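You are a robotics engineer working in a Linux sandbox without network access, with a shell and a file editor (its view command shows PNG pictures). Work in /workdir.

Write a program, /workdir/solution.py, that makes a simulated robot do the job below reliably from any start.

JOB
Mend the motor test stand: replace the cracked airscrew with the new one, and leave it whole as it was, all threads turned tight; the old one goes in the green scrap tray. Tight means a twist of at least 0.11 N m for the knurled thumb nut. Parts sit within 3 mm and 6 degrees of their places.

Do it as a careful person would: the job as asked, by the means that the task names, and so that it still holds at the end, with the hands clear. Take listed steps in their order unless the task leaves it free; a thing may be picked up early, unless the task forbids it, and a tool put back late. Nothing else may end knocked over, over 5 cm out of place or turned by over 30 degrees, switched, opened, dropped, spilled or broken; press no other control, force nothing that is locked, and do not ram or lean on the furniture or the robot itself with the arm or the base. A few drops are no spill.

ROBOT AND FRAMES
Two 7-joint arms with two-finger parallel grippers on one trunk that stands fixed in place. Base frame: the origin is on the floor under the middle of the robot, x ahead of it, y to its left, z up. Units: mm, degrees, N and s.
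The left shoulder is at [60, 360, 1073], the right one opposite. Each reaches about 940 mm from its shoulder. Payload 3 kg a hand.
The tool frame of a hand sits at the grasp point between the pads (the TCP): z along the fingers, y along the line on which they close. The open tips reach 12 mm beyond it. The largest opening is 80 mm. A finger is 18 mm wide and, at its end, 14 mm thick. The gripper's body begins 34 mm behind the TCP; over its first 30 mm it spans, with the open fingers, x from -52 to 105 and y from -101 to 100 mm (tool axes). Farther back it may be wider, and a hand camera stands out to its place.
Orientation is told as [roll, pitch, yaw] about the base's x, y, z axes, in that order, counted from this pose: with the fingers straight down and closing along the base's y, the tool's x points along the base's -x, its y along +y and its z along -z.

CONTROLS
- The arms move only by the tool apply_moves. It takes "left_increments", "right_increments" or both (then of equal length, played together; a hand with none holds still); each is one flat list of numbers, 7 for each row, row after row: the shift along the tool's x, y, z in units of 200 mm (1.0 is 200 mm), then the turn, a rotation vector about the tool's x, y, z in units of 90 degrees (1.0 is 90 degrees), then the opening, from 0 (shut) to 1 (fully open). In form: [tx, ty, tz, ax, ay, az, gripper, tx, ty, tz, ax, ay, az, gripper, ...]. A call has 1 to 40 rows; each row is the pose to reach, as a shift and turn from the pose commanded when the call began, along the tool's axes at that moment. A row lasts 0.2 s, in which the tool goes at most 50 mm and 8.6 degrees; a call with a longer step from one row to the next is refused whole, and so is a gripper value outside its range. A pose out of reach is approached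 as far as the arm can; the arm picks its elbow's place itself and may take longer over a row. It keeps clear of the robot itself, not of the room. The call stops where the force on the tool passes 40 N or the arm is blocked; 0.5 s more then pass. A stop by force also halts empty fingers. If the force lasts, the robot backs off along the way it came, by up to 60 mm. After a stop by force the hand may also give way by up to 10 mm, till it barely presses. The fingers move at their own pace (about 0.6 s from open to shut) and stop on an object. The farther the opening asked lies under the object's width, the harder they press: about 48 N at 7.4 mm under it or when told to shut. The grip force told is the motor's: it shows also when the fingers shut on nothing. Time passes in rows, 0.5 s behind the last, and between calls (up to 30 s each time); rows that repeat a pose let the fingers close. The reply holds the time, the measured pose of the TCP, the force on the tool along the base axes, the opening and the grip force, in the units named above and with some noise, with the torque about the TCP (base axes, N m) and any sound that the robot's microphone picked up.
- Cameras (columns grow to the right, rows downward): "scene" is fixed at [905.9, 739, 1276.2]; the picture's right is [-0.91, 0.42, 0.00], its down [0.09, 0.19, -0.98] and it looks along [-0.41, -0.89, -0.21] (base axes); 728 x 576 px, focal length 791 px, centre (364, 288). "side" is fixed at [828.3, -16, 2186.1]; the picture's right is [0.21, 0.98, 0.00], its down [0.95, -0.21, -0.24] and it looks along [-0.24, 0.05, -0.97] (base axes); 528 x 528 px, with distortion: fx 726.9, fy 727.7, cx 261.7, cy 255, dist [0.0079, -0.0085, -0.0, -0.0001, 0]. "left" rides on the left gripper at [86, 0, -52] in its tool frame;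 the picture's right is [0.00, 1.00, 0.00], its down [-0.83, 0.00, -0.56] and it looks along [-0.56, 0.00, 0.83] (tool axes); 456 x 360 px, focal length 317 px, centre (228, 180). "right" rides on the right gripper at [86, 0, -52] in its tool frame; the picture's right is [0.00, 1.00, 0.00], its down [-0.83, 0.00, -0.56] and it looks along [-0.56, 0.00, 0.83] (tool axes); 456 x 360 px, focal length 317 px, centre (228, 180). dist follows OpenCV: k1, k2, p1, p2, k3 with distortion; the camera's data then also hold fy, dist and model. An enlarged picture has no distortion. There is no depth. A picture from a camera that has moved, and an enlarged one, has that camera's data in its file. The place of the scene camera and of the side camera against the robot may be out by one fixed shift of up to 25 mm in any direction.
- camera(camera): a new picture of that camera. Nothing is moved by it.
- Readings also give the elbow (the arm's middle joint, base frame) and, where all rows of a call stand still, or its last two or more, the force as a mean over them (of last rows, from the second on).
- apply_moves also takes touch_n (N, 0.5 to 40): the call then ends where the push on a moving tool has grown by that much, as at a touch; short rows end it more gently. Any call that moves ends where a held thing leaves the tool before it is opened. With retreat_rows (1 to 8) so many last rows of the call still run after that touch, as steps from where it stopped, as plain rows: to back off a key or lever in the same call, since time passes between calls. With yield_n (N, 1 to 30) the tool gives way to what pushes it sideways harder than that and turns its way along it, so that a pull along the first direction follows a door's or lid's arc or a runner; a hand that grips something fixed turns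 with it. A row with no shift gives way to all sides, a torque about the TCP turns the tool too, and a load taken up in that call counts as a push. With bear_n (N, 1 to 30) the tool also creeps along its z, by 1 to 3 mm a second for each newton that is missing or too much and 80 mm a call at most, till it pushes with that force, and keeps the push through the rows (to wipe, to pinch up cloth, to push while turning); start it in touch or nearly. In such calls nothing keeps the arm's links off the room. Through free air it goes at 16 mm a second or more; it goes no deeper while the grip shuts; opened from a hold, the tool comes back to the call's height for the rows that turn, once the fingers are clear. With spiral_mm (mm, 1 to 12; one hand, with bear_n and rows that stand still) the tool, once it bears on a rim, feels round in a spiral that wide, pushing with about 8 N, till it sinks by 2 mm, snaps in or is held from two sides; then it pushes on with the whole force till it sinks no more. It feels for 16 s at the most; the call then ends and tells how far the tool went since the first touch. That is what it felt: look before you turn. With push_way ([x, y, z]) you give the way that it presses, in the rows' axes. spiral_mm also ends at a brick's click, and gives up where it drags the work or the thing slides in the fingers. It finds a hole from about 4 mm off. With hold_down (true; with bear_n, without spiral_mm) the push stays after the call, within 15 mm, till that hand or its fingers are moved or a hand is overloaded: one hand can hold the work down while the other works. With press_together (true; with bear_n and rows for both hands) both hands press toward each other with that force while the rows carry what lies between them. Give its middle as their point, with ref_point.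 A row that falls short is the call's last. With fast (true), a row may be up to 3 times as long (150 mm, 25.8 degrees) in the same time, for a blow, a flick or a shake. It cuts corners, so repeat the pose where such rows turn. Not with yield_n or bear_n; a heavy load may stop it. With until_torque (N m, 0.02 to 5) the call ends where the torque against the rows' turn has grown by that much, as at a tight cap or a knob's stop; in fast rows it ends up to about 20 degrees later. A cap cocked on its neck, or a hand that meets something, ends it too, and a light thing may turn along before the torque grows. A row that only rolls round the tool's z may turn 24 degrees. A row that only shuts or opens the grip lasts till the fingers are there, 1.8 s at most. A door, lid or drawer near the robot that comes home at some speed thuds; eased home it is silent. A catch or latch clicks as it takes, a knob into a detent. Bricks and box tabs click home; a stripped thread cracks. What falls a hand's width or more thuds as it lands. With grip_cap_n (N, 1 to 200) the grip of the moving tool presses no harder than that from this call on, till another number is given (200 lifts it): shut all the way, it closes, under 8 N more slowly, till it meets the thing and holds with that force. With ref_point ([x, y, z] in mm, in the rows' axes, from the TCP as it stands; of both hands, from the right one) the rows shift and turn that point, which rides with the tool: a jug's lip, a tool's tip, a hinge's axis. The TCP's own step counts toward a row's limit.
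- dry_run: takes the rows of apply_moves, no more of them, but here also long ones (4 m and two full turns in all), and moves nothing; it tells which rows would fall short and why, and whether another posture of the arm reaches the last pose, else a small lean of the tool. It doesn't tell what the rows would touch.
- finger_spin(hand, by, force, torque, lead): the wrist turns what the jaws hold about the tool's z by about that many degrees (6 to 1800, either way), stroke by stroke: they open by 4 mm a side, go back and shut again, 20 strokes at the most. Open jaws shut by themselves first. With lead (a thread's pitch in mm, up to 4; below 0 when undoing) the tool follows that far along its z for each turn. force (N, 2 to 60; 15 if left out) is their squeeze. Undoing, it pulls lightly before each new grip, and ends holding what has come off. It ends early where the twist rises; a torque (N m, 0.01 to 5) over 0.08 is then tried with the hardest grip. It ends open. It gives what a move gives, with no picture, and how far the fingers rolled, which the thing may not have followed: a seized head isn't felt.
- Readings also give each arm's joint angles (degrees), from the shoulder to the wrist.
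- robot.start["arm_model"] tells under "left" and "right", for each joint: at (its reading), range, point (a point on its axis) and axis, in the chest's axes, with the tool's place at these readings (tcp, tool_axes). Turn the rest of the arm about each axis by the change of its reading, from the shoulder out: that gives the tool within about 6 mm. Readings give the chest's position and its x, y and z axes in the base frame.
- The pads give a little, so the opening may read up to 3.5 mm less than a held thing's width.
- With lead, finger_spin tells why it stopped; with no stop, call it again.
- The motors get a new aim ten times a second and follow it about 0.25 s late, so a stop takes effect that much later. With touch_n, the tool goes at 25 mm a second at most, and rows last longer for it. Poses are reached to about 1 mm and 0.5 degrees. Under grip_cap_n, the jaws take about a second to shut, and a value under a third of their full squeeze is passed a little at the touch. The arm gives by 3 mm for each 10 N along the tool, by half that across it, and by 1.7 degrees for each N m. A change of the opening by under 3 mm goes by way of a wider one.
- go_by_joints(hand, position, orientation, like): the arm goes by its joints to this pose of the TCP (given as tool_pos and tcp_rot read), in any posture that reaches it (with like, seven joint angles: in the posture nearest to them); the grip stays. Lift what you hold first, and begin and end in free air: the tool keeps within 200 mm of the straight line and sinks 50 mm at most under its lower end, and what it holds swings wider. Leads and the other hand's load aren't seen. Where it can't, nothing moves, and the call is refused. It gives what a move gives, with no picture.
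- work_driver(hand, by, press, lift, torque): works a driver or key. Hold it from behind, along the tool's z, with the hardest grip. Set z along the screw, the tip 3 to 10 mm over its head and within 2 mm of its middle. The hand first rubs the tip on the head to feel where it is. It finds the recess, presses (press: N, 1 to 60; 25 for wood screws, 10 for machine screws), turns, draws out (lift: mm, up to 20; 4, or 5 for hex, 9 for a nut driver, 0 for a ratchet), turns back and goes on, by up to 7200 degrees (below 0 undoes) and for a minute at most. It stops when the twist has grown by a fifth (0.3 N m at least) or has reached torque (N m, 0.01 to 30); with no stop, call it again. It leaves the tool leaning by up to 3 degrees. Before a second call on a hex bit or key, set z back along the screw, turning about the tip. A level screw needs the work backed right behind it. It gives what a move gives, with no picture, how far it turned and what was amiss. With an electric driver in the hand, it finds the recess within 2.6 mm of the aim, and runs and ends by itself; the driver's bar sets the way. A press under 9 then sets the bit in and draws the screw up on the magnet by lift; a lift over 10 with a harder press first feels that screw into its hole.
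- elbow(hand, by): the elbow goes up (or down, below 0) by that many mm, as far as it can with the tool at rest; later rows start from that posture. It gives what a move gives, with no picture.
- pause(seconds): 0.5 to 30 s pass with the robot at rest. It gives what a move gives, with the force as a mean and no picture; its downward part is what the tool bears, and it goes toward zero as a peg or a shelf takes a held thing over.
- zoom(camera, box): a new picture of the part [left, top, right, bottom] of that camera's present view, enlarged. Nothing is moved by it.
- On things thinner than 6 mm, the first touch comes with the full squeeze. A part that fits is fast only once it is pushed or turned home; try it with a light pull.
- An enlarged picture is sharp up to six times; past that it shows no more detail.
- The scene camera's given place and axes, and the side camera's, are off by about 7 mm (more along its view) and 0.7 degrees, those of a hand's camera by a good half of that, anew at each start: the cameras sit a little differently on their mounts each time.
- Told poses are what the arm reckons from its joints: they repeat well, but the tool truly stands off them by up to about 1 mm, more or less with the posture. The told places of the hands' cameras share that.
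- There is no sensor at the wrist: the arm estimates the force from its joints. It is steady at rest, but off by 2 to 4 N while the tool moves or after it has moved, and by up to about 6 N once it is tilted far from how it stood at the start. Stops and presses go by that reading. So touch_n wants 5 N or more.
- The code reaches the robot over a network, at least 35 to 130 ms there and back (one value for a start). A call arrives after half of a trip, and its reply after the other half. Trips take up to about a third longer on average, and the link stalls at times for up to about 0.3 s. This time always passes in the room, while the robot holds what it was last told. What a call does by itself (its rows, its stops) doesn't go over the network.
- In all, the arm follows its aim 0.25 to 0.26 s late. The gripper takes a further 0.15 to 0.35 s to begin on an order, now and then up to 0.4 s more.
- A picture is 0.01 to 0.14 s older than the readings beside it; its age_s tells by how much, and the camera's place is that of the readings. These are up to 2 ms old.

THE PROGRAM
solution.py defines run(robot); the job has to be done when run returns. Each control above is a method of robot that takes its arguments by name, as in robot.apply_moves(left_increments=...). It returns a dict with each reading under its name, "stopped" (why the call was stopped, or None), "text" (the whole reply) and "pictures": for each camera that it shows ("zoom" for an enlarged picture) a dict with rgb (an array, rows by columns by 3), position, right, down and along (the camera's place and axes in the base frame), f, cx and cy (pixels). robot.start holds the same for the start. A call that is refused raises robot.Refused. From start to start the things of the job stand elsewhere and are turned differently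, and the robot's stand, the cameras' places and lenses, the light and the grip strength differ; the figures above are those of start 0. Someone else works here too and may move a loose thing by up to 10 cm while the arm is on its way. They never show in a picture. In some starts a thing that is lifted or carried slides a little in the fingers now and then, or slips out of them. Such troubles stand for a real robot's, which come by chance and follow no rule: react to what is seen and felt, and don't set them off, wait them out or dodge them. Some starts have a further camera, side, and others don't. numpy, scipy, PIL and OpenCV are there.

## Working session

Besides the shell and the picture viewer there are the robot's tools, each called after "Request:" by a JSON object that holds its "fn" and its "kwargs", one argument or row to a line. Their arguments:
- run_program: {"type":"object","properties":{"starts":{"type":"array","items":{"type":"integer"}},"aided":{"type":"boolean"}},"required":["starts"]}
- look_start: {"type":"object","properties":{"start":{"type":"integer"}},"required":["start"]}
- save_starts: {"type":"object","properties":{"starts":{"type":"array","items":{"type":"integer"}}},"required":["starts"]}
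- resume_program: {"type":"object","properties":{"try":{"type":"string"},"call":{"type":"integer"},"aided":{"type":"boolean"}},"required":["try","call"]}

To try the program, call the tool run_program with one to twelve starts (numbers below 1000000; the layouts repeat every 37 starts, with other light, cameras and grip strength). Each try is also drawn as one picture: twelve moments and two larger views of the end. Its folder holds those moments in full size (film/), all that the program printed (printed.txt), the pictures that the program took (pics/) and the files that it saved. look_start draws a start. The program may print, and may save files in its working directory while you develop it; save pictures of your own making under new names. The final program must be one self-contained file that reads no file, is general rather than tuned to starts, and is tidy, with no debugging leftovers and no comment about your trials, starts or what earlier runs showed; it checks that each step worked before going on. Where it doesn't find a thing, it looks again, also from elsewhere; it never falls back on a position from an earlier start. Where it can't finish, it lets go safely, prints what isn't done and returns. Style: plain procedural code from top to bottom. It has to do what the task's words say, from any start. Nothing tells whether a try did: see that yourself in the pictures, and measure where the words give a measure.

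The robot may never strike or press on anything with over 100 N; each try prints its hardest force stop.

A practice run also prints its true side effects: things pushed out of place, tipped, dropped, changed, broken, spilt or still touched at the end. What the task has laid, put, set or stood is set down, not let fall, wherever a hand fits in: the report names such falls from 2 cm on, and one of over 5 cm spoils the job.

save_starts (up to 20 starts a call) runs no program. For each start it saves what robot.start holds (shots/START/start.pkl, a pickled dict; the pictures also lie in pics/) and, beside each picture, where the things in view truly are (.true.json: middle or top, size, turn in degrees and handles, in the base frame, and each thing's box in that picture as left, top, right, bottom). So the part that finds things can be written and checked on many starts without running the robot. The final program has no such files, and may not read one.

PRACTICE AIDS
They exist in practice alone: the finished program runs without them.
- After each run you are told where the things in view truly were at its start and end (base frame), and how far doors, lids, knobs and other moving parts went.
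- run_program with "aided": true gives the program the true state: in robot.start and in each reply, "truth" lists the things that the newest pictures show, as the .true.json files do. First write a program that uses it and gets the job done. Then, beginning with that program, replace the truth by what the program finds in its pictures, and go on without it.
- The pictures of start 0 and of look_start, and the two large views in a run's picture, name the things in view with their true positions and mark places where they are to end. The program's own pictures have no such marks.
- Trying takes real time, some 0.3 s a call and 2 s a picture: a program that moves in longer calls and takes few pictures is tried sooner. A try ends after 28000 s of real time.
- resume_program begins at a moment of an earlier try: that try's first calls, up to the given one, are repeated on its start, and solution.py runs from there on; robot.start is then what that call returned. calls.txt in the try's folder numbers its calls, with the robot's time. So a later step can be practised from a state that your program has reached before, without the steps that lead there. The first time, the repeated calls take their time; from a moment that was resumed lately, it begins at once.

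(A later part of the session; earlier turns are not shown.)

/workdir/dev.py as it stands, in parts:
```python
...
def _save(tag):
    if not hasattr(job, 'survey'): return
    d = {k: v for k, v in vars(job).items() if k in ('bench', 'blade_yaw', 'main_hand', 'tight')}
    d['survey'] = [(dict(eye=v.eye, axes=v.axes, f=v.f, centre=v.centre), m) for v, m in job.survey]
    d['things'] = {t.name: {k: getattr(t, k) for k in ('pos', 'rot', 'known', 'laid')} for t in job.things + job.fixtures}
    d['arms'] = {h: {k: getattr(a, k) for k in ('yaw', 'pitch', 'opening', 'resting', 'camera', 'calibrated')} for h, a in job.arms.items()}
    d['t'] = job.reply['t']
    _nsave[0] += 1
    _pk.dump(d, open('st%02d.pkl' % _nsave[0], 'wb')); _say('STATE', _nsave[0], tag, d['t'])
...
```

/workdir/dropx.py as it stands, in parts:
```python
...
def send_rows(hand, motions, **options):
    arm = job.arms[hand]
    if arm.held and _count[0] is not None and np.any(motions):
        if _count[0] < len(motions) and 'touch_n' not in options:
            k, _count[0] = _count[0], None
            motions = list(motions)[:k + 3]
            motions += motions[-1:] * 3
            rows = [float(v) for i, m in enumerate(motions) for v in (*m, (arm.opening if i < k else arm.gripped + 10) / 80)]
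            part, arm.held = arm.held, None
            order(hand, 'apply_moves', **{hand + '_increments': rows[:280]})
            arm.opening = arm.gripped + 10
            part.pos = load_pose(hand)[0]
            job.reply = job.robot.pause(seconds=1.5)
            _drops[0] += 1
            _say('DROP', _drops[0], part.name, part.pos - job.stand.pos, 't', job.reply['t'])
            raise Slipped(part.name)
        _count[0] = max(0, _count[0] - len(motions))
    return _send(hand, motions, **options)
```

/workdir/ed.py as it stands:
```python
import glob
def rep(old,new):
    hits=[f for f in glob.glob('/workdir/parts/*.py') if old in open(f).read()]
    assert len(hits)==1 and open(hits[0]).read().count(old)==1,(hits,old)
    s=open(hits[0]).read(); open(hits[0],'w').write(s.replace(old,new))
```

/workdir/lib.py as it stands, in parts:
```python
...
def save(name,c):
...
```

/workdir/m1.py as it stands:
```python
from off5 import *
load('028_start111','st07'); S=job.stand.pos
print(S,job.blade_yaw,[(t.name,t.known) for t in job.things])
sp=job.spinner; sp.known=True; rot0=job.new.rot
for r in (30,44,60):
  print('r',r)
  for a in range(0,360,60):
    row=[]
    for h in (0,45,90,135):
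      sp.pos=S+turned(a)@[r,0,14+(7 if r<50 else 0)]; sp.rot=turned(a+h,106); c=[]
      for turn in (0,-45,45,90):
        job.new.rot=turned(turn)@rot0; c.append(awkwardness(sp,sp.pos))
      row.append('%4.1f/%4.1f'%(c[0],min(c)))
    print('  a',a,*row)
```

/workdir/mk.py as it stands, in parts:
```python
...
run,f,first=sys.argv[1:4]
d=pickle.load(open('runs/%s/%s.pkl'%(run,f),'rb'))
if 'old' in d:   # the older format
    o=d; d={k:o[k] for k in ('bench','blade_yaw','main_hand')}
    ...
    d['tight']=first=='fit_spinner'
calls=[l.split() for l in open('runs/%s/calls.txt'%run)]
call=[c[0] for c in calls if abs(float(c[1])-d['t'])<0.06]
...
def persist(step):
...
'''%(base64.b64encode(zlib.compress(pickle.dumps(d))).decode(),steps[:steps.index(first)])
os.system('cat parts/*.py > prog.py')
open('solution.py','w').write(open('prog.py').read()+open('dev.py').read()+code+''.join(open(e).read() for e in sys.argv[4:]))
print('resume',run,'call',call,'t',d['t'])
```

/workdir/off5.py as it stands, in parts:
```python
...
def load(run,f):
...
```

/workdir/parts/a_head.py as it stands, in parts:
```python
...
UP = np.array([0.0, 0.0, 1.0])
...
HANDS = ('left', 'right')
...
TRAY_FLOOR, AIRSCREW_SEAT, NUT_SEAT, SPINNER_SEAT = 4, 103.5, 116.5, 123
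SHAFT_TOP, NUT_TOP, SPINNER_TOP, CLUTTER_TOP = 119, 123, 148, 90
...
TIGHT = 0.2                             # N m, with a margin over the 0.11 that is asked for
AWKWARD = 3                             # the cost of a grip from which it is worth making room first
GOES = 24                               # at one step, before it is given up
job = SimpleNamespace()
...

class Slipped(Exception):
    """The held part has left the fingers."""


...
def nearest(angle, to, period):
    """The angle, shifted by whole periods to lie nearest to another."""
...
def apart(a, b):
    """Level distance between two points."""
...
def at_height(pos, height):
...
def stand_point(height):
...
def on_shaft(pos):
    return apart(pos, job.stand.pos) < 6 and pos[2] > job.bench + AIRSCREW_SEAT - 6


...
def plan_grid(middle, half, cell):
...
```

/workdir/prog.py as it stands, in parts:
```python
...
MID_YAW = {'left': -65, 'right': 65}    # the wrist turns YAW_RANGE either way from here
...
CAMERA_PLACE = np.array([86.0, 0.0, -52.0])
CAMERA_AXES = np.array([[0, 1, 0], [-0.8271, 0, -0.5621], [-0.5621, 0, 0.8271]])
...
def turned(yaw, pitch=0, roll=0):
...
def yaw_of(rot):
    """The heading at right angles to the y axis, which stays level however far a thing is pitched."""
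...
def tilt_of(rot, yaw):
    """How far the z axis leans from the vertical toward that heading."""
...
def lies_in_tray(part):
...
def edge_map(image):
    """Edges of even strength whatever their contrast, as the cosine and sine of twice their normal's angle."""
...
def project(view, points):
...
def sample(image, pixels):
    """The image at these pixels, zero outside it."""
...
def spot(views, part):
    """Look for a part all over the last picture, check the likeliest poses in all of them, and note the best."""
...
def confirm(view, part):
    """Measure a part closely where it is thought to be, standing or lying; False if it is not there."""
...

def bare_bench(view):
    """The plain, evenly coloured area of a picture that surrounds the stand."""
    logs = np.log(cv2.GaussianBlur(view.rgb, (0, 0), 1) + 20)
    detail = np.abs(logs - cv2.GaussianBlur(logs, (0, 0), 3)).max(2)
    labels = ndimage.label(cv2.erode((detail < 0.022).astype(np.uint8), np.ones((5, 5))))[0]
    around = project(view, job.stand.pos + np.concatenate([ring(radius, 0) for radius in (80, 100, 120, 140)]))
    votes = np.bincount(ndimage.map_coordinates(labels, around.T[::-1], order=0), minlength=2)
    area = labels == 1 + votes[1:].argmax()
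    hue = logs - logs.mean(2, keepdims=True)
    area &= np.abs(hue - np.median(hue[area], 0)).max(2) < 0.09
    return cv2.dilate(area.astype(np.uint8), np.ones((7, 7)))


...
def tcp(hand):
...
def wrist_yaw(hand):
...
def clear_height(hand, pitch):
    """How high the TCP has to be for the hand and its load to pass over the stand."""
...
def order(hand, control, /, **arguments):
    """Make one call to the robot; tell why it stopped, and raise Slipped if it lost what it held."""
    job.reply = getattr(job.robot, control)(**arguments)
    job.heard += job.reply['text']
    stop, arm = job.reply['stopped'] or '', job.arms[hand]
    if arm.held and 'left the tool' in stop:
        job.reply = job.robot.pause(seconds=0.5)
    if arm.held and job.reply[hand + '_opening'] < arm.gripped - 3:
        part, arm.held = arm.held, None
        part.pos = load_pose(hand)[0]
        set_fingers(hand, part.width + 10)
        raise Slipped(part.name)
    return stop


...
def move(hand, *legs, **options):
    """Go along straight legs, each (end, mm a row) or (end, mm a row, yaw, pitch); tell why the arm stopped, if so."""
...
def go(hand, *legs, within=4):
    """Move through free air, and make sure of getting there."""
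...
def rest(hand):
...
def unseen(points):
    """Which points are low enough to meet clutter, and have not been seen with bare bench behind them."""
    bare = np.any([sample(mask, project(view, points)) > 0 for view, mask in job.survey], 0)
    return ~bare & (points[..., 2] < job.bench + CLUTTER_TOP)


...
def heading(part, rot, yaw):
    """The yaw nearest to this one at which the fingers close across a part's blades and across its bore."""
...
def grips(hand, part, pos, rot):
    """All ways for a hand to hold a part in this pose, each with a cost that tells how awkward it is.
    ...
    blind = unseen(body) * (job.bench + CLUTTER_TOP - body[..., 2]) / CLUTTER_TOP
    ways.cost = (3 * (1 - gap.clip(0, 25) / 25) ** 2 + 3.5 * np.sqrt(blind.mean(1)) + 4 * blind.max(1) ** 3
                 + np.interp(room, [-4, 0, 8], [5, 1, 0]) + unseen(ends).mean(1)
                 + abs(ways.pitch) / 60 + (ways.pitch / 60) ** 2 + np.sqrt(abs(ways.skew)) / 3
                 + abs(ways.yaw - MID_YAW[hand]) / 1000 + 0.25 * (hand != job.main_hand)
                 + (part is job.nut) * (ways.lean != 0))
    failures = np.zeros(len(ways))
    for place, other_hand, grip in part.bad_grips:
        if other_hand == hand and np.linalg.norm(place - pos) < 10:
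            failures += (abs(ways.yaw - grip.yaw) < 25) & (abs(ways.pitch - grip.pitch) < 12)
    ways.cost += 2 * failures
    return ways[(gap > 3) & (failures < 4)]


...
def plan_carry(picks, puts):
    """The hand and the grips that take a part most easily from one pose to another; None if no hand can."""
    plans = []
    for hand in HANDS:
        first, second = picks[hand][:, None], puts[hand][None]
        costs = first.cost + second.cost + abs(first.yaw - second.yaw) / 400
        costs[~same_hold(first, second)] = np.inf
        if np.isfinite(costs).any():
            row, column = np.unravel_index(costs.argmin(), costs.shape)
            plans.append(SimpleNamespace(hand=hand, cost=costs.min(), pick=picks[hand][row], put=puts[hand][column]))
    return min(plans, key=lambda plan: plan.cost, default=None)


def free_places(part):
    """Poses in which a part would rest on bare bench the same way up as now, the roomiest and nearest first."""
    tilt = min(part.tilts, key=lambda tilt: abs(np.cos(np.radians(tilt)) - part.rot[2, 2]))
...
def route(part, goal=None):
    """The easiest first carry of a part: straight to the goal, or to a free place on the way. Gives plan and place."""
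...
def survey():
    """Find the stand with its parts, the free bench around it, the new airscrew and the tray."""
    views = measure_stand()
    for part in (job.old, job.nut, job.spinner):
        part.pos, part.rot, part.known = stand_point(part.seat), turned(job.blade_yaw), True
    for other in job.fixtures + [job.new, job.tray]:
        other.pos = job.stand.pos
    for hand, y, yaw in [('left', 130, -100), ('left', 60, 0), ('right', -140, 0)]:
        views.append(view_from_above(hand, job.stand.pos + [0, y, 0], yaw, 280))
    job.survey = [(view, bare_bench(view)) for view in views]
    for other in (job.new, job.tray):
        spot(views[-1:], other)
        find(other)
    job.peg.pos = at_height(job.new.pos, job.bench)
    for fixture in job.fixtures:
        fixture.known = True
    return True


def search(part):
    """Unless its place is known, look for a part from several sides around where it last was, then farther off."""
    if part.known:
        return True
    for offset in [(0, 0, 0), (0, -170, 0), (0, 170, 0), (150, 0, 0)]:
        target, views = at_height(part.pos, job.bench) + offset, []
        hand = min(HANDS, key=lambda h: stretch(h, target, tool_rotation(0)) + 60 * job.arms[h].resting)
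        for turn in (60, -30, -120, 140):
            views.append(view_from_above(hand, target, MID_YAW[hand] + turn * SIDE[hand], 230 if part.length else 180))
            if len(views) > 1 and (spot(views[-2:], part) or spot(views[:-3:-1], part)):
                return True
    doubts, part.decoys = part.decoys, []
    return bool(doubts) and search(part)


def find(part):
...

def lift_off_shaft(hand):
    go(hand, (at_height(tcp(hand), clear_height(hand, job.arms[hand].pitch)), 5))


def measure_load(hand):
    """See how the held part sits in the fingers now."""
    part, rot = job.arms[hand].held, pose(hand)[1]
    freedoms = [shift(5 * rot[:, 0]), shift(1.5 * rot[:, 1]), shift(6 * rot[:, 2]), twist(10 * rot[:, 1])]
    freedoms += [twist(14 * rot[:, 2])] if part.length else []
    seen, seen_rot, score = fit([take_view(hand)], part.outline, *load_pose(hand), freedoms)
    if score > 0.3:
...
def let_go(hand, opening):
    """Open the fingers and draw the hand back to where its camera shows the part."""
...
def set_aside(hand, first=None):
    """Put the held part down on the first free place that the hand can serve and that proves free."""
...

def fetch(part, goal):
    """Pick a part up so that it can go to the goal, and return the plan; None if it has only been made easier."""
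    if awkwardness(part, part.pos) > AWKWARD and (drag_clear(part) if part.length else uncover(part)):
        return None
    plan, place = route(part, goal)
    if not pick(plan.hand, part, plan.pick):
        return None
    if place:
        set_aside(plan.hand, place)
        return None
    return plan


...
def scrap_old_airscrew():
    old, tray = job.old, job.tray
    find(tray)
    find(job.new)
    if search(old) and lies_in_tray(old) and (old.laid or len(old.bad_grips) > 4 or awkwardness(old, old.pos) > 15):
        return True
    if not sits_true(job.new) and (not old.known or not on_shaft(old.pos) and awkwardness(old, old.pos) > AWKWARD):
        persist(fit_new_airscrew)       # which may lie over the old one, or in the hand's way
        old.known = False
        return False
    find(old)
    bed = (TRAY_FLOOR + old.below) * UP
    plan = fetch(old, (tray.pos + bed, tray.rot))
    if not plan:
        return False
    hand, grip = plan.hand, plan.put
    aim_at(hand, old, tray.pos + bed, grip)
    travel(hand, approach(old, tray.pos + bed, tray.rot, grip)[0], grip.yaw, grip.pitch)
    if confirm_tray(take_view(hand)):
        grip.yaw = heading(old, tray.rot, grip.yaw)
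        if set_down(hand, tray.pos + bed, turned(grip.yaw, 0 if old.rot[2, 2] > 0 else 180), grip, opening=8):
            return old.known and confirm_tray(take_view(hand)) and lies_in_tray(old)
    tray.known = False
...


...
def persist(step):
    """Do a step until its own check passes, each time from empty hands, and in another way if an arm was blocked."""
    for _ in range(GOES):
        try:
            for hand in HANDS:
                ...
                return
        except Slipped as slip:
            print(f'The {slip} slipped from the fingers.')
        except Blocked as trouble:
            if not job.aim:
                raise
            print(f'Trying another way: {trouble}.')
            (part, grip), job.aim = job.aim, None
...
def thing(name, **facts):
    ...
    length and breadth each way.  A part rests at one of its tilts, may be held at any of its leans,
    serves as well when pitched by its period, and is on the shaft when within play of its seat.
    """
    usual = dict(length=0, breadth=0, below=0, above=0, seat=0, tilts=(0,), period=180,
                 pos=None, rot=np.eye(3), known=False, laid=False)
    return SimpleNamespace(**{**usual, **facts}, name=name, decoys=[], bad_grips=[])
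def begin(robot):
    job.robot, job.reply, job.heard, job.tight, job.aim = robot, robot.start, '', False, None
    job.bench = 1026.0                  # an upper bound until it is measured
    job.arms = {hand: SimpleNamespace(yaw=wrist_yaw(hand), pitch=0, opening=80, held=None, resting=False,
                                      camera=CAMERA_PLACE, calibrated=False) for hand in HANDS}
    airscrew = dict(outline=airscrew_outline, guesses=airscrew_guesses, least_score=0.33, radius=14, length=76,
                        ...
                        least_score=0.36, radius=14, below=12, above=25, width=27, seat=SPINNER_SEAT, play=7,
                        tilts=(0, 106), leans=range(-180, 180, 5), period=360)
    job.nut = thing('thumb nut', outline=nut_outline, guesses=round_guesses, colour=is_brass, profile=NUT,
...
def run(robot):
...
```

View /workdir/runs/036_start137/film.png

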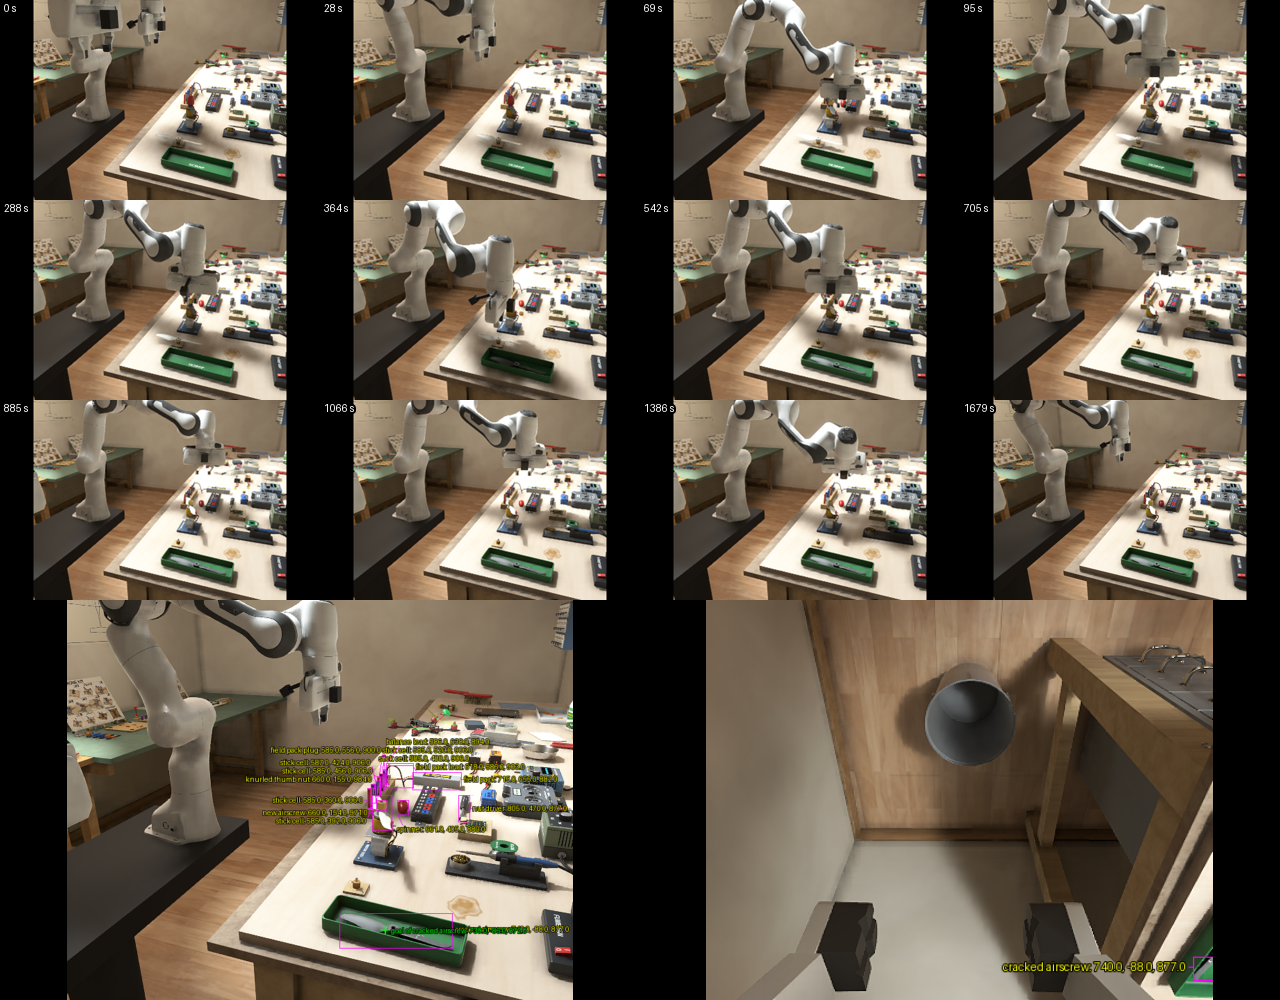

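```bash
cd /workdir; python3 -c "
from PIL import Image, ImageDraw
import json
ns=['022_left','115_left','135_left','136_left','140_left','146_left','153_left','174_left','221_left']
ims=[Image.open(f'runs/036_start137/pics/{n}.png') for n in ns]
w,h=ims[0].size
m=Image.new('RGB',(3*w,3*h))
for i,im in enumerate(ims):
    ImageDraw.Draw(im).text((4,4),ns[i],fill=(255,255,0)); m.paste(im,((i%3)*w,(i//3)*h))
m.save('v/m.png')
import glob,numpy as np
for f in sorted(glob.glob('runs/036_start137/pics/*_left.json'))[-27:]:
    d=json.load(open(f)); print(f[-13:],np.round(np.array(d['position'])-[660,155,868]),np.round(d['along'],2),np.round(d['right'],2))
"; sed -n 108,135p runs/036_start137/calls.txt | tr '\n' ';'
```

```text
115_left.json [  6. 236. 114.] [ 0.09 -0.55 -0.83] [ 0.99  0.17 -0.  ]
135_left.json [-59.  62. 229.] [ 0.39 -0.4  -0.83] [ 0.72  0.7  -0.  ]
136_left.json [-59.  62. 229.] [ 0.39 -0.4  -0.83] [ 0.72  0.7  -0.  ]
140_left.json [ -6. 282. 152.] [ 0.01 -0.06 -1.  ] [ 0.98  0.22 -0.  ]
146_left.json [  2. 251. 155.] [-0.05  0.2  -0.98] [ 0.98  0.22 -0.  ]
153_left.json [ -6. 282. 152.] [ 0.   -0.05 -1.  ] [ 0.98  0.21 -0.01]
160_left.json [-18. 340. 120.] [ 0.12 -0.53 -0.84] [0.98 0.21 0.  ]
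167_left.json [  2. 251. 155.] [-0.04  0.21 -0.98] [0.98 0.22 0.  ]
174_left.json [-12. 312. 141.] [ 0.06 -0.3  -0.95] [ 0.98  0.21 -0.  ]
181_left.json [-21. 361.  96.] [ 0.15 -0.73 -0.67] [0.98 0.2  0.  ]
188_left.json [ -6. 282. 152.] [ 0.   -0.05 -1.  ] [ 0.98  0.2  -0.01]
194_left.json [-17. 339. 120.] [ 0.11 -0.53 -0.84] [ 0.98  0.21 -0.  ]
201_left.json [  1. 252. 155.] [-0.04  0.2  -0.98] [ 0.98  0.19 -0.  ]
208_left.json [-12. 312. 140.] [ 0.06 -0.31 -0.95] [ 0.98  0.22 -0.  ]
214_left.json [-26. 173. 117.] [ 0.17  0.55 -0.82] [-0.95  0.3   0.  ]
221_left.json [-56. 318. 120.] [ 0.37 -0.4  -0.84] [ 0.74  0.68 -0.  ]
228_left.json [ 24. 330. 127.] [-0.15 -0.45 -0.88] [ 0.95 -0.31 -0.01]
234_left.json [-25. 359.  97.] [ 0.17 -0.72 -0.67] [ 0.97  0.23 -0.01]
241_left.json [ -6. 282. 153.] [ 0.01 -0.05 -1.  ] [0.98 0.2  0.  ]
247_left.json [-18. 338. 120.] [ 0.11 -0.53 -0.84] [0.98 0.21 0.  ]
254_left.json [  1. 251. 155.] [-0.04  0.2  -0.98] [ 0.98  0.19 -0.01]
260_left.json [-18. 198. 138.] [ 0.1   0.33 -0.94] [-0.95  0.3   0.  ]
267_left.json [-31. 153.  93.] [ 0.22  0.74 -0.64] [-0.96  0.29  0.  ]
273_left.json [-32. 290. 146.] [ 0.16 -0.15 -0.97] [0.72 0.69 0.01]
280_left.json [ 14. 302. 146.] [-0.07 -0.22 -0.97] [ 0.95 -0.31  0.  ]
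286_left.json [ 32. 351. 105.] [-0.22 -0.65 -0.73] [ 0.95 -0.32 -0.  ]
293_left.json [-12. 314. 140.] [ 0.06 -0.31 -0.95] [ 0.98  0.22 -0.  ]
108 545.3 s apply_moves;109 584.0 s finger_spin;110 585.7 s apply_moves;111 585.8 s camera;112 585.9 s camera;113 618.1 s apply_moves;114 623.5 s apply_moves;115 623.6 s camera;116 626.2 s apply_moves;117 627.8 s apply_moves;118 660.5 s apply_moves;119 666.3 s apply_moves;120 666.4 s camera;121 668.4 s apply_moves;122 670.9 s apply_moves;123 672.5 s apply_moves;124 705.1 s apply_moves;125 710.5 s apply_moves;126 710.6 s camera;127 712.8 s apply_moves;128 715.2 s apply_moves;129 716.8 s apply_moves;130 749.8 s apply_moves;131 755.2 s apply_moves;132 755.3 s camera;133 757.3 s apply_moves;134 760.1 s apply_moves;135 761.7 s apply_moves;
```

View /workdir/v/m.png

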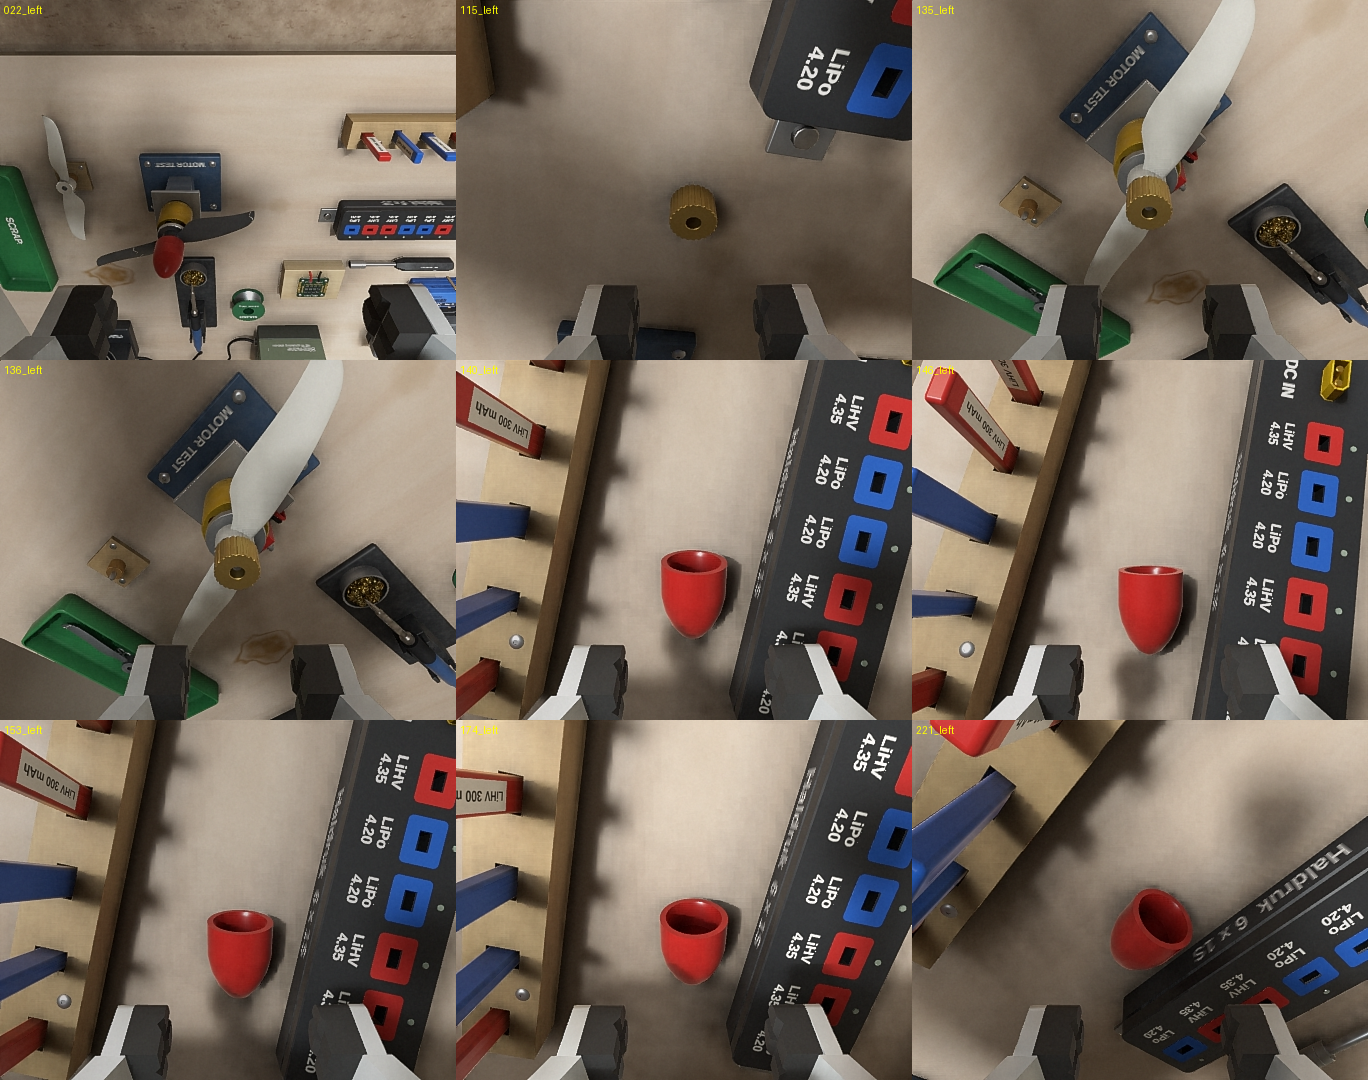

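```bash
cd /workdir; python3 - <<'E'
from ed import rep
# --- on_shaft tolerance
rep("return apart(pos, job.stand.pos) < 6 and pos[2]","return apart(pos, job.stand.pos) < 12 and pos[2]")
# --- setbacks
rep('''class Slipped(Exception):
    """The held part has left the fingers."""''','''class Setback(Exception):
    """A part is out of the fingers before its time."""''')
rep('''tell why it stopped, and raise Slipped if it lost what it held."""''','''tell why it stopped, and raise Setback if it lost what it held."""''')
rep("raise Slipped(part.name)","raise Setback(f'The {part.name} slipped from the fingers.')")
rep('''def lift_off_shaft(hand):
    go(hand, (at_height(tcp(hand), clear_height(hand, job.arms[hand].pitch)), 5))
''','''def lift_off_shaft(hand):
    """Draw the held part up off the shaft; if it holds fast, let it go and doubt that the nut is off."""
    part, top = job.arms[hand].held, at_height(tcp(hand), clear_height(hand, job.arms[hand].pitch))
    if 'force' in move(hand, (top, 5), touch_n=part.pull):
        let_go(hand, 16)
        job.nut.pos, job.nut.known = stand_point(NUT_SEAT), False
        raise Setback(f'The {part.name} holds fast on the shaft.')
    if tcp(hand)[2] < top[2] - 4:
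        go(hand, (top, 5))
''')
rep('''    old, tray = job.old, job.tray
    find(tray)
''','''    old, tray = job.old, job.tray
    persist(take_off_nut)
    find(tray)
''')
rep('''    for _ in range(GOES):
        try:''','''    blocks = 0
    for _ in range(GOES):
        try:''')
rep('''        except Slipped as slip:
            print(f'The {slip} slipped from the fingers.')
        except Blocked as trouble:
            if not job.aim:
                raise
''','''        except Setback as trouble:
            print(trouble)
        except Blocked as trouble:
            blocks += 1
            if blocks > 4 or not job.aim:
                raise
''')
rep('''    for hand in HANDS:
        try:
            if job.arms[hand].held:
                set_aside(hand)
        except (Failed, Slipped, job.robot.Refused) as trouble:
            print(f'The {hand} hand could not set its load down: {trouble}')
        try:
            if not job.arms[hand].resting:
                rest(hand)
        except (Failed, Slipped, job.robot.Refused) as trouble:
            print(f'The {hand} hand could not withdraw: {trouble}')
''','''    for hand, action in itertools.product(HANDS, (set_aside, lower_here, rest)):
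        try:
            if job.arms[hand].held or action is rest and not job.arms[hand].resting:
                action(hand)
        except (Failed, Setback, job.robot.Refused) as trouble:
            print(f'Trouble in withdrawing the {hand} hand: {trouble}')
''')
rep('''def fetch(part, goal):''','''def lower_here(hand):
    """Lower the held part onto whatever is under it, and let go."""
    move(hand, (at_height(tcp(hand), job.bench), 3), touch_n=6)
    let_go(hand, 16)


def fetch(part, goal):''')
rep('''    serves as well when pitched by its period, and is on the shaft when within play of its seat.
''','''    serves as well when pitched by its period, is on the shaft when within play of its seat, and
    comes off it with less than its pull.
''')
rep("seat=0, tilts=(0,), period=180,\n","seat=0, tilts=(0,), period=180, pull=18,\n")
rep("leans=range(-180, 180, 5), period=360)","leans=range(-180, 180, 5), period=360, pull=35)")
# --- carving
rep('''def bare_bench(view):
    """The plain, evenly coloured area of a picture that surrounds the stand."""''','''def note_free_space(view):
    """Mark as free all that lies in front of bare bench: the plain, evenly coloured area that surrounds the stand."""''')
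rep('''    area = labels == 1 + votes[1:].argmax()
    hue = logs - logs.mean(2, keepdims=True)
    area &= np.abs(hue - np.median(hue[area], 0)).max(2) < 0.09
    return cv2.dilate(area.astype(np.uint8), np.ones((7, 7)))
''','''    if votes[1:].max() > 15:
        area = labels == 1 + votes[1:].argmax()
        hue = logs - logs.mean(2, keepdims=True)
        area &= np.abs(hue - np.median(hue[area], 0)).max(2) < 0.09
        area = cv2.dilate(area.astype(np.uint8), np.ones((7, 7)))
        cells = plan_grid(job.stand.pos, SPACE, CELL)
        for level, layer in enumerate(job.free):
            layer |= sample(area, project(view, cells + level * CELL * UP)) > 0
''')
rep('''    bare = np.any([sample(mask, project(view, points)) > 0 for view, mask in job.survey], 0)
    return ~bare & (points[..., 2] < job.bench + CLUTTER_TOP)
''','''    cells = ((points - job.stand.pos + [SPACE, SPACE, 0]) / CELL).round().astype(int)
    column, row, level = np.moveaxis(cells.clip(0, np.array(job.free.shape[::-1]) - 1), -1, 0)
    return ~job.free[level, row, column] & (points[..., 2] < job.bench + CLUTTER_TOP)
''')
rep('''    job.survey = [(view, bare_bench(view)) for view in views]
''','''    for view in views:
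        note_free_space(view)
''')
rep('''230 if part.length else 180))
''','''230 if part.length else 180))
            note_free_space(views[-1])
''')
rep('''AWKWARD = 3 ''','''SPACE, CELL = 450, 3                    # how far around the stand free space is mapped, and how finely
AWKWARD = 3 ''')
rep('''    job.bench = 1026.0                  # an upper bound until it is measured
''','''    job.bench = 1026.0                  # an upper bound until it is measured
    job.free = np.zeros((CLUTTER_TOP // CELL + 1, 2 * SPACE // CELL + 1, 2 * SPACE // CELL + 1), bool)
''')
rep('''        if other_hand == hand and np.linalg.norm(place - pos) < 10:
            failures += (abs(ways.yaw - grip.yaw) < 25) & (abs(ways.pitch - grip.pitch) < 12)
''','''        if np.linalg.norm(place - pos) < 10:
            failures += (other_hand == hand) & (abs(ways.yaw - grip.yaw) < 25) & (abs(ways.pitch - grip.pitch) < 12)
            ways.cost += 0.8 * (abs(nearest(ways.yaw - grip.yaw, 0, 180)) < 40)
''')
E
grep -n "Slipped\|job.survey\|bare_bench" parts/*.py dev.py dropx.py mk.py off5.py o4.py m1.py m2.py; cat o4.py | head -40
```

```text
dev.py:73:    d['survey'] = [(dict(eye=v.eye, axes=v.axes, f=v.f, centre=v.centre), m) for v, m in job.survey]
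dropx.py:30:            raise Slipped(part.name)
mk.py:23:    job.survey = [(SimpleNamespace(**v), m) for v, m in d['survey']]
off5.py:11:    job.survey=[(SimpleNamespace(**v),m) for v,m in d['survey']]
from off3 import *
import json
def truth(s):
    T={}
    for f in glob.glob('shots/%d/pics/*.true.json'%s):
        d=json.load(open(f)); d=d if isinstance(d,list) else d.get('things',d)
        for t in d: T[t['name']]=t
    return T
setup('014_start8' if os.path.exists('runs/014_start8') else '013_start9'); o8=job.stand.pos.copy(); U=P.unseen
G=lambda g:'y%.0f p%.0f'%(g.yaw,g.pitch)
f=lambda pl:'%s %s>%s c%.1f'%(pl.hand[0],G(pl.pick),G(pl.put),pl.pick.cost)
for s in map(int,sys.argv[1:]) if len(sys.argv)>1 else range(37):
    T=truth(s)
    o=np.array(T['spinner']['centre'][:2]+[867.6]); P.unseen=lambda p:U(p-o+o8)
    setstand(o); job.bench=o[2]
    job.main_hand=min(HANDS, key=lambda h: stretch(h, stand_point(123), tool_rotation(0)) - 60 * SIDE[h])
    for p in (job.old,job.nut,job.spinner): p.pos,p.rot,p.known=stand_point(p.seat),turned(-65),True
    job.new.pos=o+[-10,-135,22]; job.new.rot=np.eye(3); job.new.known=True
    if 'green scrap tray' not in T: print(s,'none'); continue
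    t=T['green scrap tray']
    job.tray.pos=np.array(t['top'][:2]+[867.6]); job.tray.rot=turned(t['yaw']+90); job.tray.known=True
    out=[s,o[:2].round().astype(int),job.main_hand[0],(job.tray.pos-o)[:2].round().astype(int)]
    t=time.time()
    try:
      for part in (job.spinner,job.nut):
        pl,place=route(part); out+=[(place[0]-o)[:2].astype(int)]+([f(pl)] if pl.pick.pitch or pl.hand!=job.main_hand else []); part.pos,part.rot=place
      for part,goal in ((job.old,(job.tray.pos+9.5*UP,job.tray.rot)),(job.new,(stand_point(103.5),turned(-65))),(job.nut,(stand_point(116.5),np.eye(3))),(job.spinner,(stand_point(123),np.eye(3)))):
        for k in range(3):
            pl,place=route(part,goal)
            if not place: break
            out+=['[',f(pl),(place[0]-o)[:2].astype(int),round(yaw_of(place[1])),']']; part.pos,part.rot=place
        out+=[f(pl),'|']
        part.pos,part.rot=goal
    except Failed as e: out.append('FAILED %s'%e)
    print(*out,round(time.time()-t,1))
```

```bash
cd /workdir; python3 - <<'E'
import re
def sub(f,a,b):
    s=open(f).read(); assert a in s,(f,a); open(f,'w').write(s.replace(a,b))
sub('dev.py',"    d['survey'] = [(dict(eye=v.eye, axes=v.axes, f=v.f, centre=v.centre), m) for v, m in job.survey]\n","    d['free'] = np.packbits(job.free)\n")
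sub('dev.py',"    if not hasattr(job, 'survey'): return\n","")
sub('dropx.py',"raise Slipped(part.name)","raise Setback('dropped ' + part.name)")
sub('mk.py',"    job.survey = [(SimpleNamespace(**v), m) for v, m in d['survey']]\n","    job.free = np.unpackbits(d['free'])[:job.free.size].reshape(job.free.shape) > 0\n")
sub('mk.py',"calls=[l.split()","""if 'free' not in d:
    import off5; off5.load(run,f); d['free']=np.packbits(off5.job.free); d.pop('survey')
calls=[l.split()""")
sub('mk.py',"d=pickle.load(open('runs/%s/%s.pkl'%(run,f),'rb'))\n","os.system('cat parts/*.py > prog.py')\nd=pickle.load(open('runs/%s/%s.pkl'%(run,f),'rb'))\n")
sub('off5.py',"    job.survey=[(SimpleNamespace(**v),m) for v,m in d['survey']]\n","")
open('off5.py','a').write("""    if 'free' in d: job.free=np.unpackbits(d['free'])[:job.free.size].reshape(job.free.shape)>0
    else:
        cells=plan_grid(job.stand.pos,SPACE,CELL)
        for v,m in d['survey']:
            for level,layer in enumerate(job.free): layer|=sample(m,project(SimpleNamespace(**v),cells+level*CELL*UP))>0
""")
E
cat parts/*.py > prog.py; cat > t137.py <<'E'
from off5 import *
import json,cv2
from PIL import Image
load('037_start137','st01')
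def PV(n):
    d=json.load(open('runs/036_start137/pics/%03d_left.json'%n)); rgb=cv2.GaussianBlur(np.asarray(Image.open('runs/036_start137/pics/%03d_left.png'%n).convert('RGB'),np.float32),(0,0),1)
    axes=np.array([d['right'],d['down'],d['along']]); rot=axes.T@CAMERA_AXES
    return SimpleNamespace(rgb=rgb,edges=edge_map(rgb),eye=np.array(d['position'])+rot@(job.arms['left'].camera-CAMERA_PLACE),axes=axes,f=d['f'],centre=np.array([d['cx'],d['cy']])-0.5)
def hm():
    h=(~job.free).sum(0)*CELL
    im=cv2.applyColorMap((h*2.7).astype(np.uint8),cv2.COLORMAP_JET)[60:290,70:230]
    return cv2.resize(im,None,fx=3,fy=3,interpolation=cv2.INTER_NEAREST)
sp=job.spinner; sp.known=False
def show():
    t=time.time(); pl,place=route(sp,(stand_point(sp.seat),np.eye(3))); print(pl.hand,pl.pick,pl.put,place and place[0]-job.stand.pos,round(time.time()-t,1)); return pl
a=hm(); vs=[PV(46),PV(49),PV(53)]
print(spot(vs[:2],sp),sp.pos-job.stand.pos,yaw_of(sp.rot))
sp.known=False; sp.pos=job.stand.pos+[1,250,14]; sp.rot=turned(-78,106); print(confirm(PV(140),sp),sp.pos-job.stand.pos,yaw_of(sp.rot))
show()
t=time.time()
for v in vs: note_free_space(v)
print(time.time()-t)
b=hm()
for k in range(6):
    pl=show(); sp.bad_grips.append((sp.pos,pl.hand,pl.pick))
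cv2.imwrite('v/m.png',np.hstack([a,b,cv2.resize(np.vstack([v.rgb for v in vs]).astype(np.uint8)[...,::-1],(291,690))]))
E
python3 t137.py
```

```text
True [ -0.3 256.4  14. ] -77.04170459591906
True [  0.2 256.5  14. ] -77.7767857076334
left (-77.777, 36.00000000010618, -70, 0, 2.7310747594239277) (-110, -70.0, -70, 0, 2.572777777777778) None 34.0
0.4359452724456787
left (-77.777, 31.000000000106184, -75, 0, 2.3651339316811266) (-110, -75.0, -75, 0, 2.8575) None 33.6
left (-77.777, 46.00000000010618, -60, 0, 4.170870550323391) (-110, -60.0, -60, 0, 2.045) None 38.2
left (-77.777, 11.000000000106184, -95, 0, 2.916017577898412) (0.0, 11.0, -95, 0, 0.43723222725067235) [ 60. 120.  14.] 34.0
left (-77.777, 31.000000000106184, -75, 0, 6.7651339316811265) (-110, -75.0, -75, 0, 2.8575) None 36.2
left (-77.777, 46.00000000010618, -60, 0, 8.570870550323392) (-110, -60.0, -60, 0, 2.045) None 35.1
left (-77.777, -3.9999999998938165, -110, 0, 5.561594993189729) (0.0, -4.0, -110, 0, 0.7856315961933606) [ 60. 140.  14.] 34.9
```

View /workdir/v/m.png

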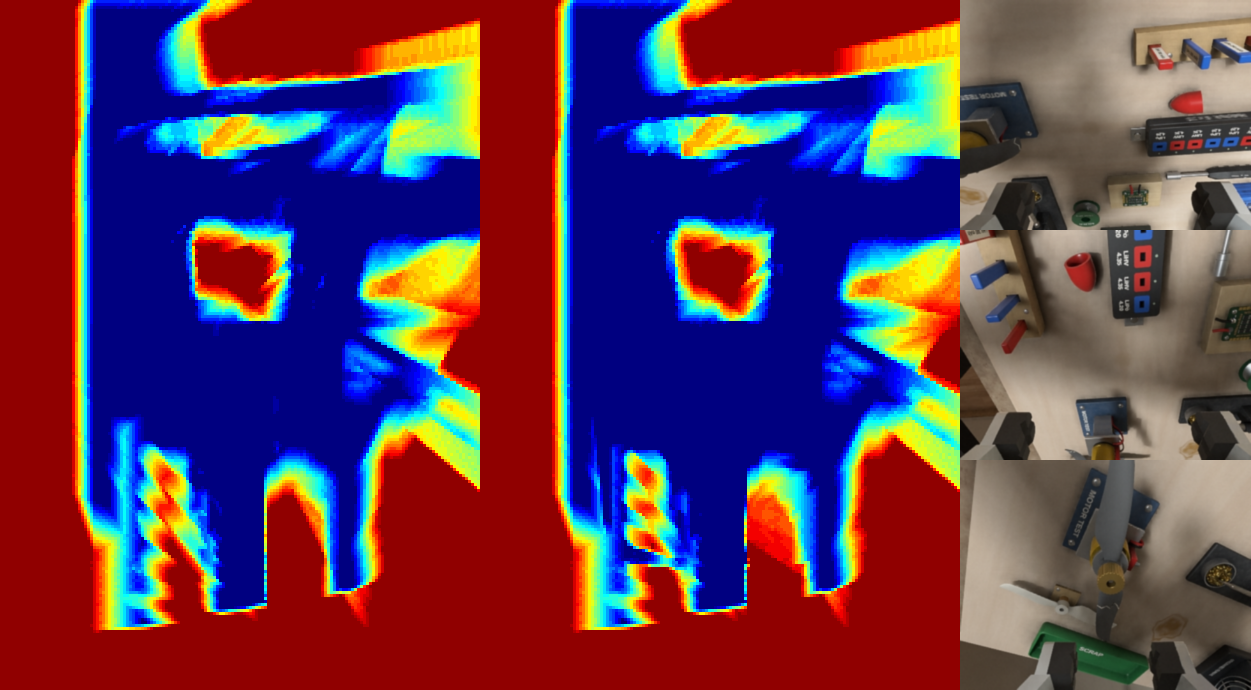

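```bash
cd /workdir; cat >> t137.py <<'E'
E
python3 - <<'E'
s=open('/workdir/t137.py').read()
s=s[:s.index('show()\nt=time')]
open('/workdir/t137b.py','w').write(s+'''
for v in vs: note_free_space(v)
W=grips('left',sp,sp.pos,sp.rot)
for sk in range(-60,91,30):
    for yaw in np.unique(W[W.skew==sk].yaw):
        w=W[(W.skew==sk)&(W.yaw==yaw)]; print(sk,len(w),w[w.cost.argmin()])
import cProfile,pstats
cProfile.run('show()','/tmp/p'); pstats.Stats('/tmp/p').sort_stats('cumtime').print_stats(12)
''')
E
python3 t137b.py | cut -c1-170
```

```text
True [ -0.3 256.4  14. ] -77.04170459591906
True [  0.2 256.5  14. ] -77.7767857076334
-60 18 (-137.777, 1.0000000001061835, -105, -60, 3.898112445508211)
-60 17 (42.223, 8.999999999893816, 115, -60, 3.923409616949851)
-30 18 (-107.777, 1.0000000001061835, -105, -30, 3.1425918343025185)
-30 17 (72.223, -1.0000000001061835, 105, -30, 3.203461217497041)
0 18 (-77.777, 6.0000000001061835, -100, 0, 1.2663990167335288)
30 18 (-47.777, 1.0000000001061835, -105, 30, 3.2033042692156424)
60 18 (-197.777, -1.0000000001061835, 105, 60, 3.7044346907428767)
60 16 (-17.777, 1.0000000001061835, -105, 60, 3.6255714016649763)
90 18 (-167.777, 3.9999999998938165, 110, 90, 4.200882860824371)
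90 16 (12.222999999999999, -3.9999999998938165, -110, 90, 4.1996795141151155)
left (-77.777, 31.000000000106184, -75, 0, 2.3651339316811266) (-110, -75.0, -75, 0, 2.8575) None 36.9
Thu Dec 24 01:22:46 2026    /tmp/p

         3974388 function calls (3838173 primitive calls) in 36.892 seconds

   Ordered by: cumulative time
   List reduced from 205 to 12 due to restriction <12>

   ncalls  tottime  percall  cumtime  percall filename:lineno(function)
        1    0.000    0.000   36.892   36.892 {built-in method builtins.exec}
        1    0.000    0.000   36.892   36.892 <string>:1(<module>)
        1    0.000    0.000   36.892   36.892 /workdir/t137b.py:14(show)
        1    0.008    0.008   36.892   36.892 /workdir/prog.py:813(route)
      502    0.009    0.000   35.929    0.072 /workdir/prog.py:760(all_grips)
     1004    1.809    0.002   35.920    0.036 /workdir/prog.py:720(grips)
     1498   12.884    0.009   23.155    0.015 /workdir/prog.py:675(clearance)
    14435    0.606    0.000    8.685    0.001 /workdir/prog.py:105(apart)
    28510    7.024    0.000    7.024    0.000 {method 'reduce' of 'numpy.ufunc' objects}
  1265760    5.662    0.000    5.662    0.000 /workdir/prog.py:78(tilt_of)
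    15515    3.267    0.000    3.761    0.000 /workdir/prog.py:65(turned)
```

```bash
cd /workdir; python3 - <<'E'
from ed import rep
rep('''            offset = (points - other.pos) @ turned(yaw_of(other.rot))
            beyond = np.abs(offset[..., :2]) - [other.length, other.breadth]
            gap = apart(beyond.clip(0), 0) - other.radius
            if other is job.tray and lies_in_tray(part):
                gap = np.maximum(gap, -beyond.max(-1))
            beside = (offset[..., 2] < other.above + 2) & (offset[..., 2] > -other.below - 25)
            gaps = np.where(beside, np.minimum(gaps, gap), gaps)
''','''            rise = points[..., 2] - other.pos[2]
            beside = (rise < other.above + 2) & (rise > -other.below - 25)
            offset = (points[beside] - other.pos) @ turned(yaw_of(other.rot))
            beyond = np.abs(offset[:, :2]) - [other.length, other.breadth]
            gap = apart(beyond.clip(0), 0) - other.radius
            if other is job.tray and lies_in_tray(part):
                gap = np.maximum(gap, -beyond.max(1))
            gaps[beside] = np.minimum(gaps[beside], gap)
''')
rep('''    return np.linalg.norm((a - b)[..., :2], axis=-1)''','''    offset = a - b
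    return np.sqrt(offset[..., 0] ** 2 + offset[..., 1] ** 2)''')
rep('''    yaws = {round(heading(part, rot, MID_YAW[hand] + turn), 3) for turn in range(-180, 180, 15)}
''','''    tilts = {(yaw := round(heading(part, rot, MID_YAW[hand] + turn), 3)): tilt_of(rot, yaw)
             for turn in range(-180, 180, 15)}
''')
rep('''nearest(lean + tilt_of(rot, yaw), 0, part.period), lean, skew, 0.0)
            for yaw, lean, skew in itertools.product(yaws, part.leans, skews)]''','''nearest(lean + tilts[yaw], 0, part.period), lean, skew, 0.0)
            for yaw, lean, skew in itertools.product(tilts, part.leans, skews)]''')
rep("np.sqrt(abs(ways.skew)) / 3","np.sqrt(abs(ways.skew)) / 4.5")
rep("ways.cost += 0.8 * (abs(","ways.cost += 1.5 * (abs(")
E
python3 - <<'E'
from ed import rep
rep('''    tilts = {(yaw := round(heading(part, rot, MID_YAW[hand] + turn), 3)): tilt_of(rot, yaw)
             for turn in range(-180, 180, 15)}
''','''    yaws = {round(heading(part, rot, MID_YAW[hand] + turn), 3) for turn in range(-180, 180, 15)}
    tilts = {yaw: tilt_of(rot, yaw) for yaw in yaws}
''')
rep("itertools.product(tilts, part.leans, skews)","itertools.product(yaws, part.leans, skews)")
E
cat parts/*.py > prog.py; python3 t137.py
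```

```text
True [ -0.3 256.4  14. ] -77.04170459591906
True [  0.2 256.5  14. ] -77.7767857076334
left (-77.777, 36.00000000010618, -70, 0, 2.7310747594239277) (-110, -70.0, -70, 0, 2.572777777777778) None 14.1
0.45110464096069336
left (-77.777, 31.000000000106184, -75, 0, 2.3651339316811266) (-110, -75.0, -75, 0, 2.8575) None 13.5
left (-77.777, 46.00000000010618, -60, 0, 4.870870550323391) (-110, -60.0, -60, 0, 2.045) None 13.0
left (-77.777, 11.000000000106184, -95, 0, 4.316017577898412) (0.0, 11.0, -95, 0, 0.43723222725067235) [ 60. 120.  14.] 13.3
left (-197.777, 3.9999999998938165, 110, 60, 2.8621234352784026) (-120.0, 4.0, 110, 60, 1.847437042758852) [ 40. 140.  14.] 13.6
left (-137.777, 11.000000000106184, -95, -60, 3.2107915735790473) (0.0, 11.0, -95, -60, 2.1585581588984133) [ 60. 120.  14.] 13.2
left (-77.777, 31.000000000106184, -75, 0, 8.865133931681127) (-110, -75.0, -75, 0, 2.8575) None 13.2
```

```bash
cd /workdir; ls runs | tail -4; cat parts/*.py > prog.py; python3 -m pyflakes prog.py 2>/dev/null; grep -n "1.5 \* (abs\|/ 4.5" parts/d_plan.py; sed -n 36,52p runs/036_start137/calls.txt | tr '\n' ';'
```

```text
036_start146
037_start135
037_start137
037_start145
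78:                 + abs(ways.pitch) / 60 + (ways.pitch / 60) ** 2 + np.sqrt(abs(ways.skew)) / 4.5
85:            ways.cost += 1.5 * (abs(nearest(ways.yaw - grip.yaw, 0, 180)) < 40)
36 76.9 s apply_moves;37 77.0 s camera;38 80.8 s apply_moves;39 80.9 s camera;40 94.7 s apply_moves;41 95.7 s apply_moves;42 95.8 s camera;43 100.4 s apply_moves;44 101.8 s apply_moves;45 141.3 s finger_spin;46 142.9 s apply_moves;47 144.3 s apply_moves;48 210.4 s finger_spin;49 211.4 s apply_moves;50 212.8 s apply_moves;51 287.6 s finger_spin;52 288.6 s apply_moves;
```

```bash
cd /workdir; grep STATE runs/037_start137/log.txt | tr '\n' ';'; cat > x137.py <<'E'

_survey0 = survey
def survey():
    _survey0()
    job.spinner.pos, job.spinner.known = job.stand.pos + [0, 240, 14], False
    for h in HANDS: job.arms[h].yaw = wrist_yaw(h)
    return True
E
n=$(grep "STATE.*fit_spinner" runs/037_start137/log.txt | head -1 | awk '{printf "st%02d",$2}'); python3 mk.py 037_start137 $n fit_spinner x137.py
```

```text
STATE 1 take_off_spinner 38.7;STATE 2 take_off_nut 81.0;STATE 3 scrap_old_airscrew 333.1;STATE 4 fit_new_airscrew 359.8;STATE 5 fit_new_airscrew 367.7;STATE 6 fit_nut 395.7;STATE 7 fit_spinner 595.6;resume 037_start137 call ['108'] t 595.6
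```

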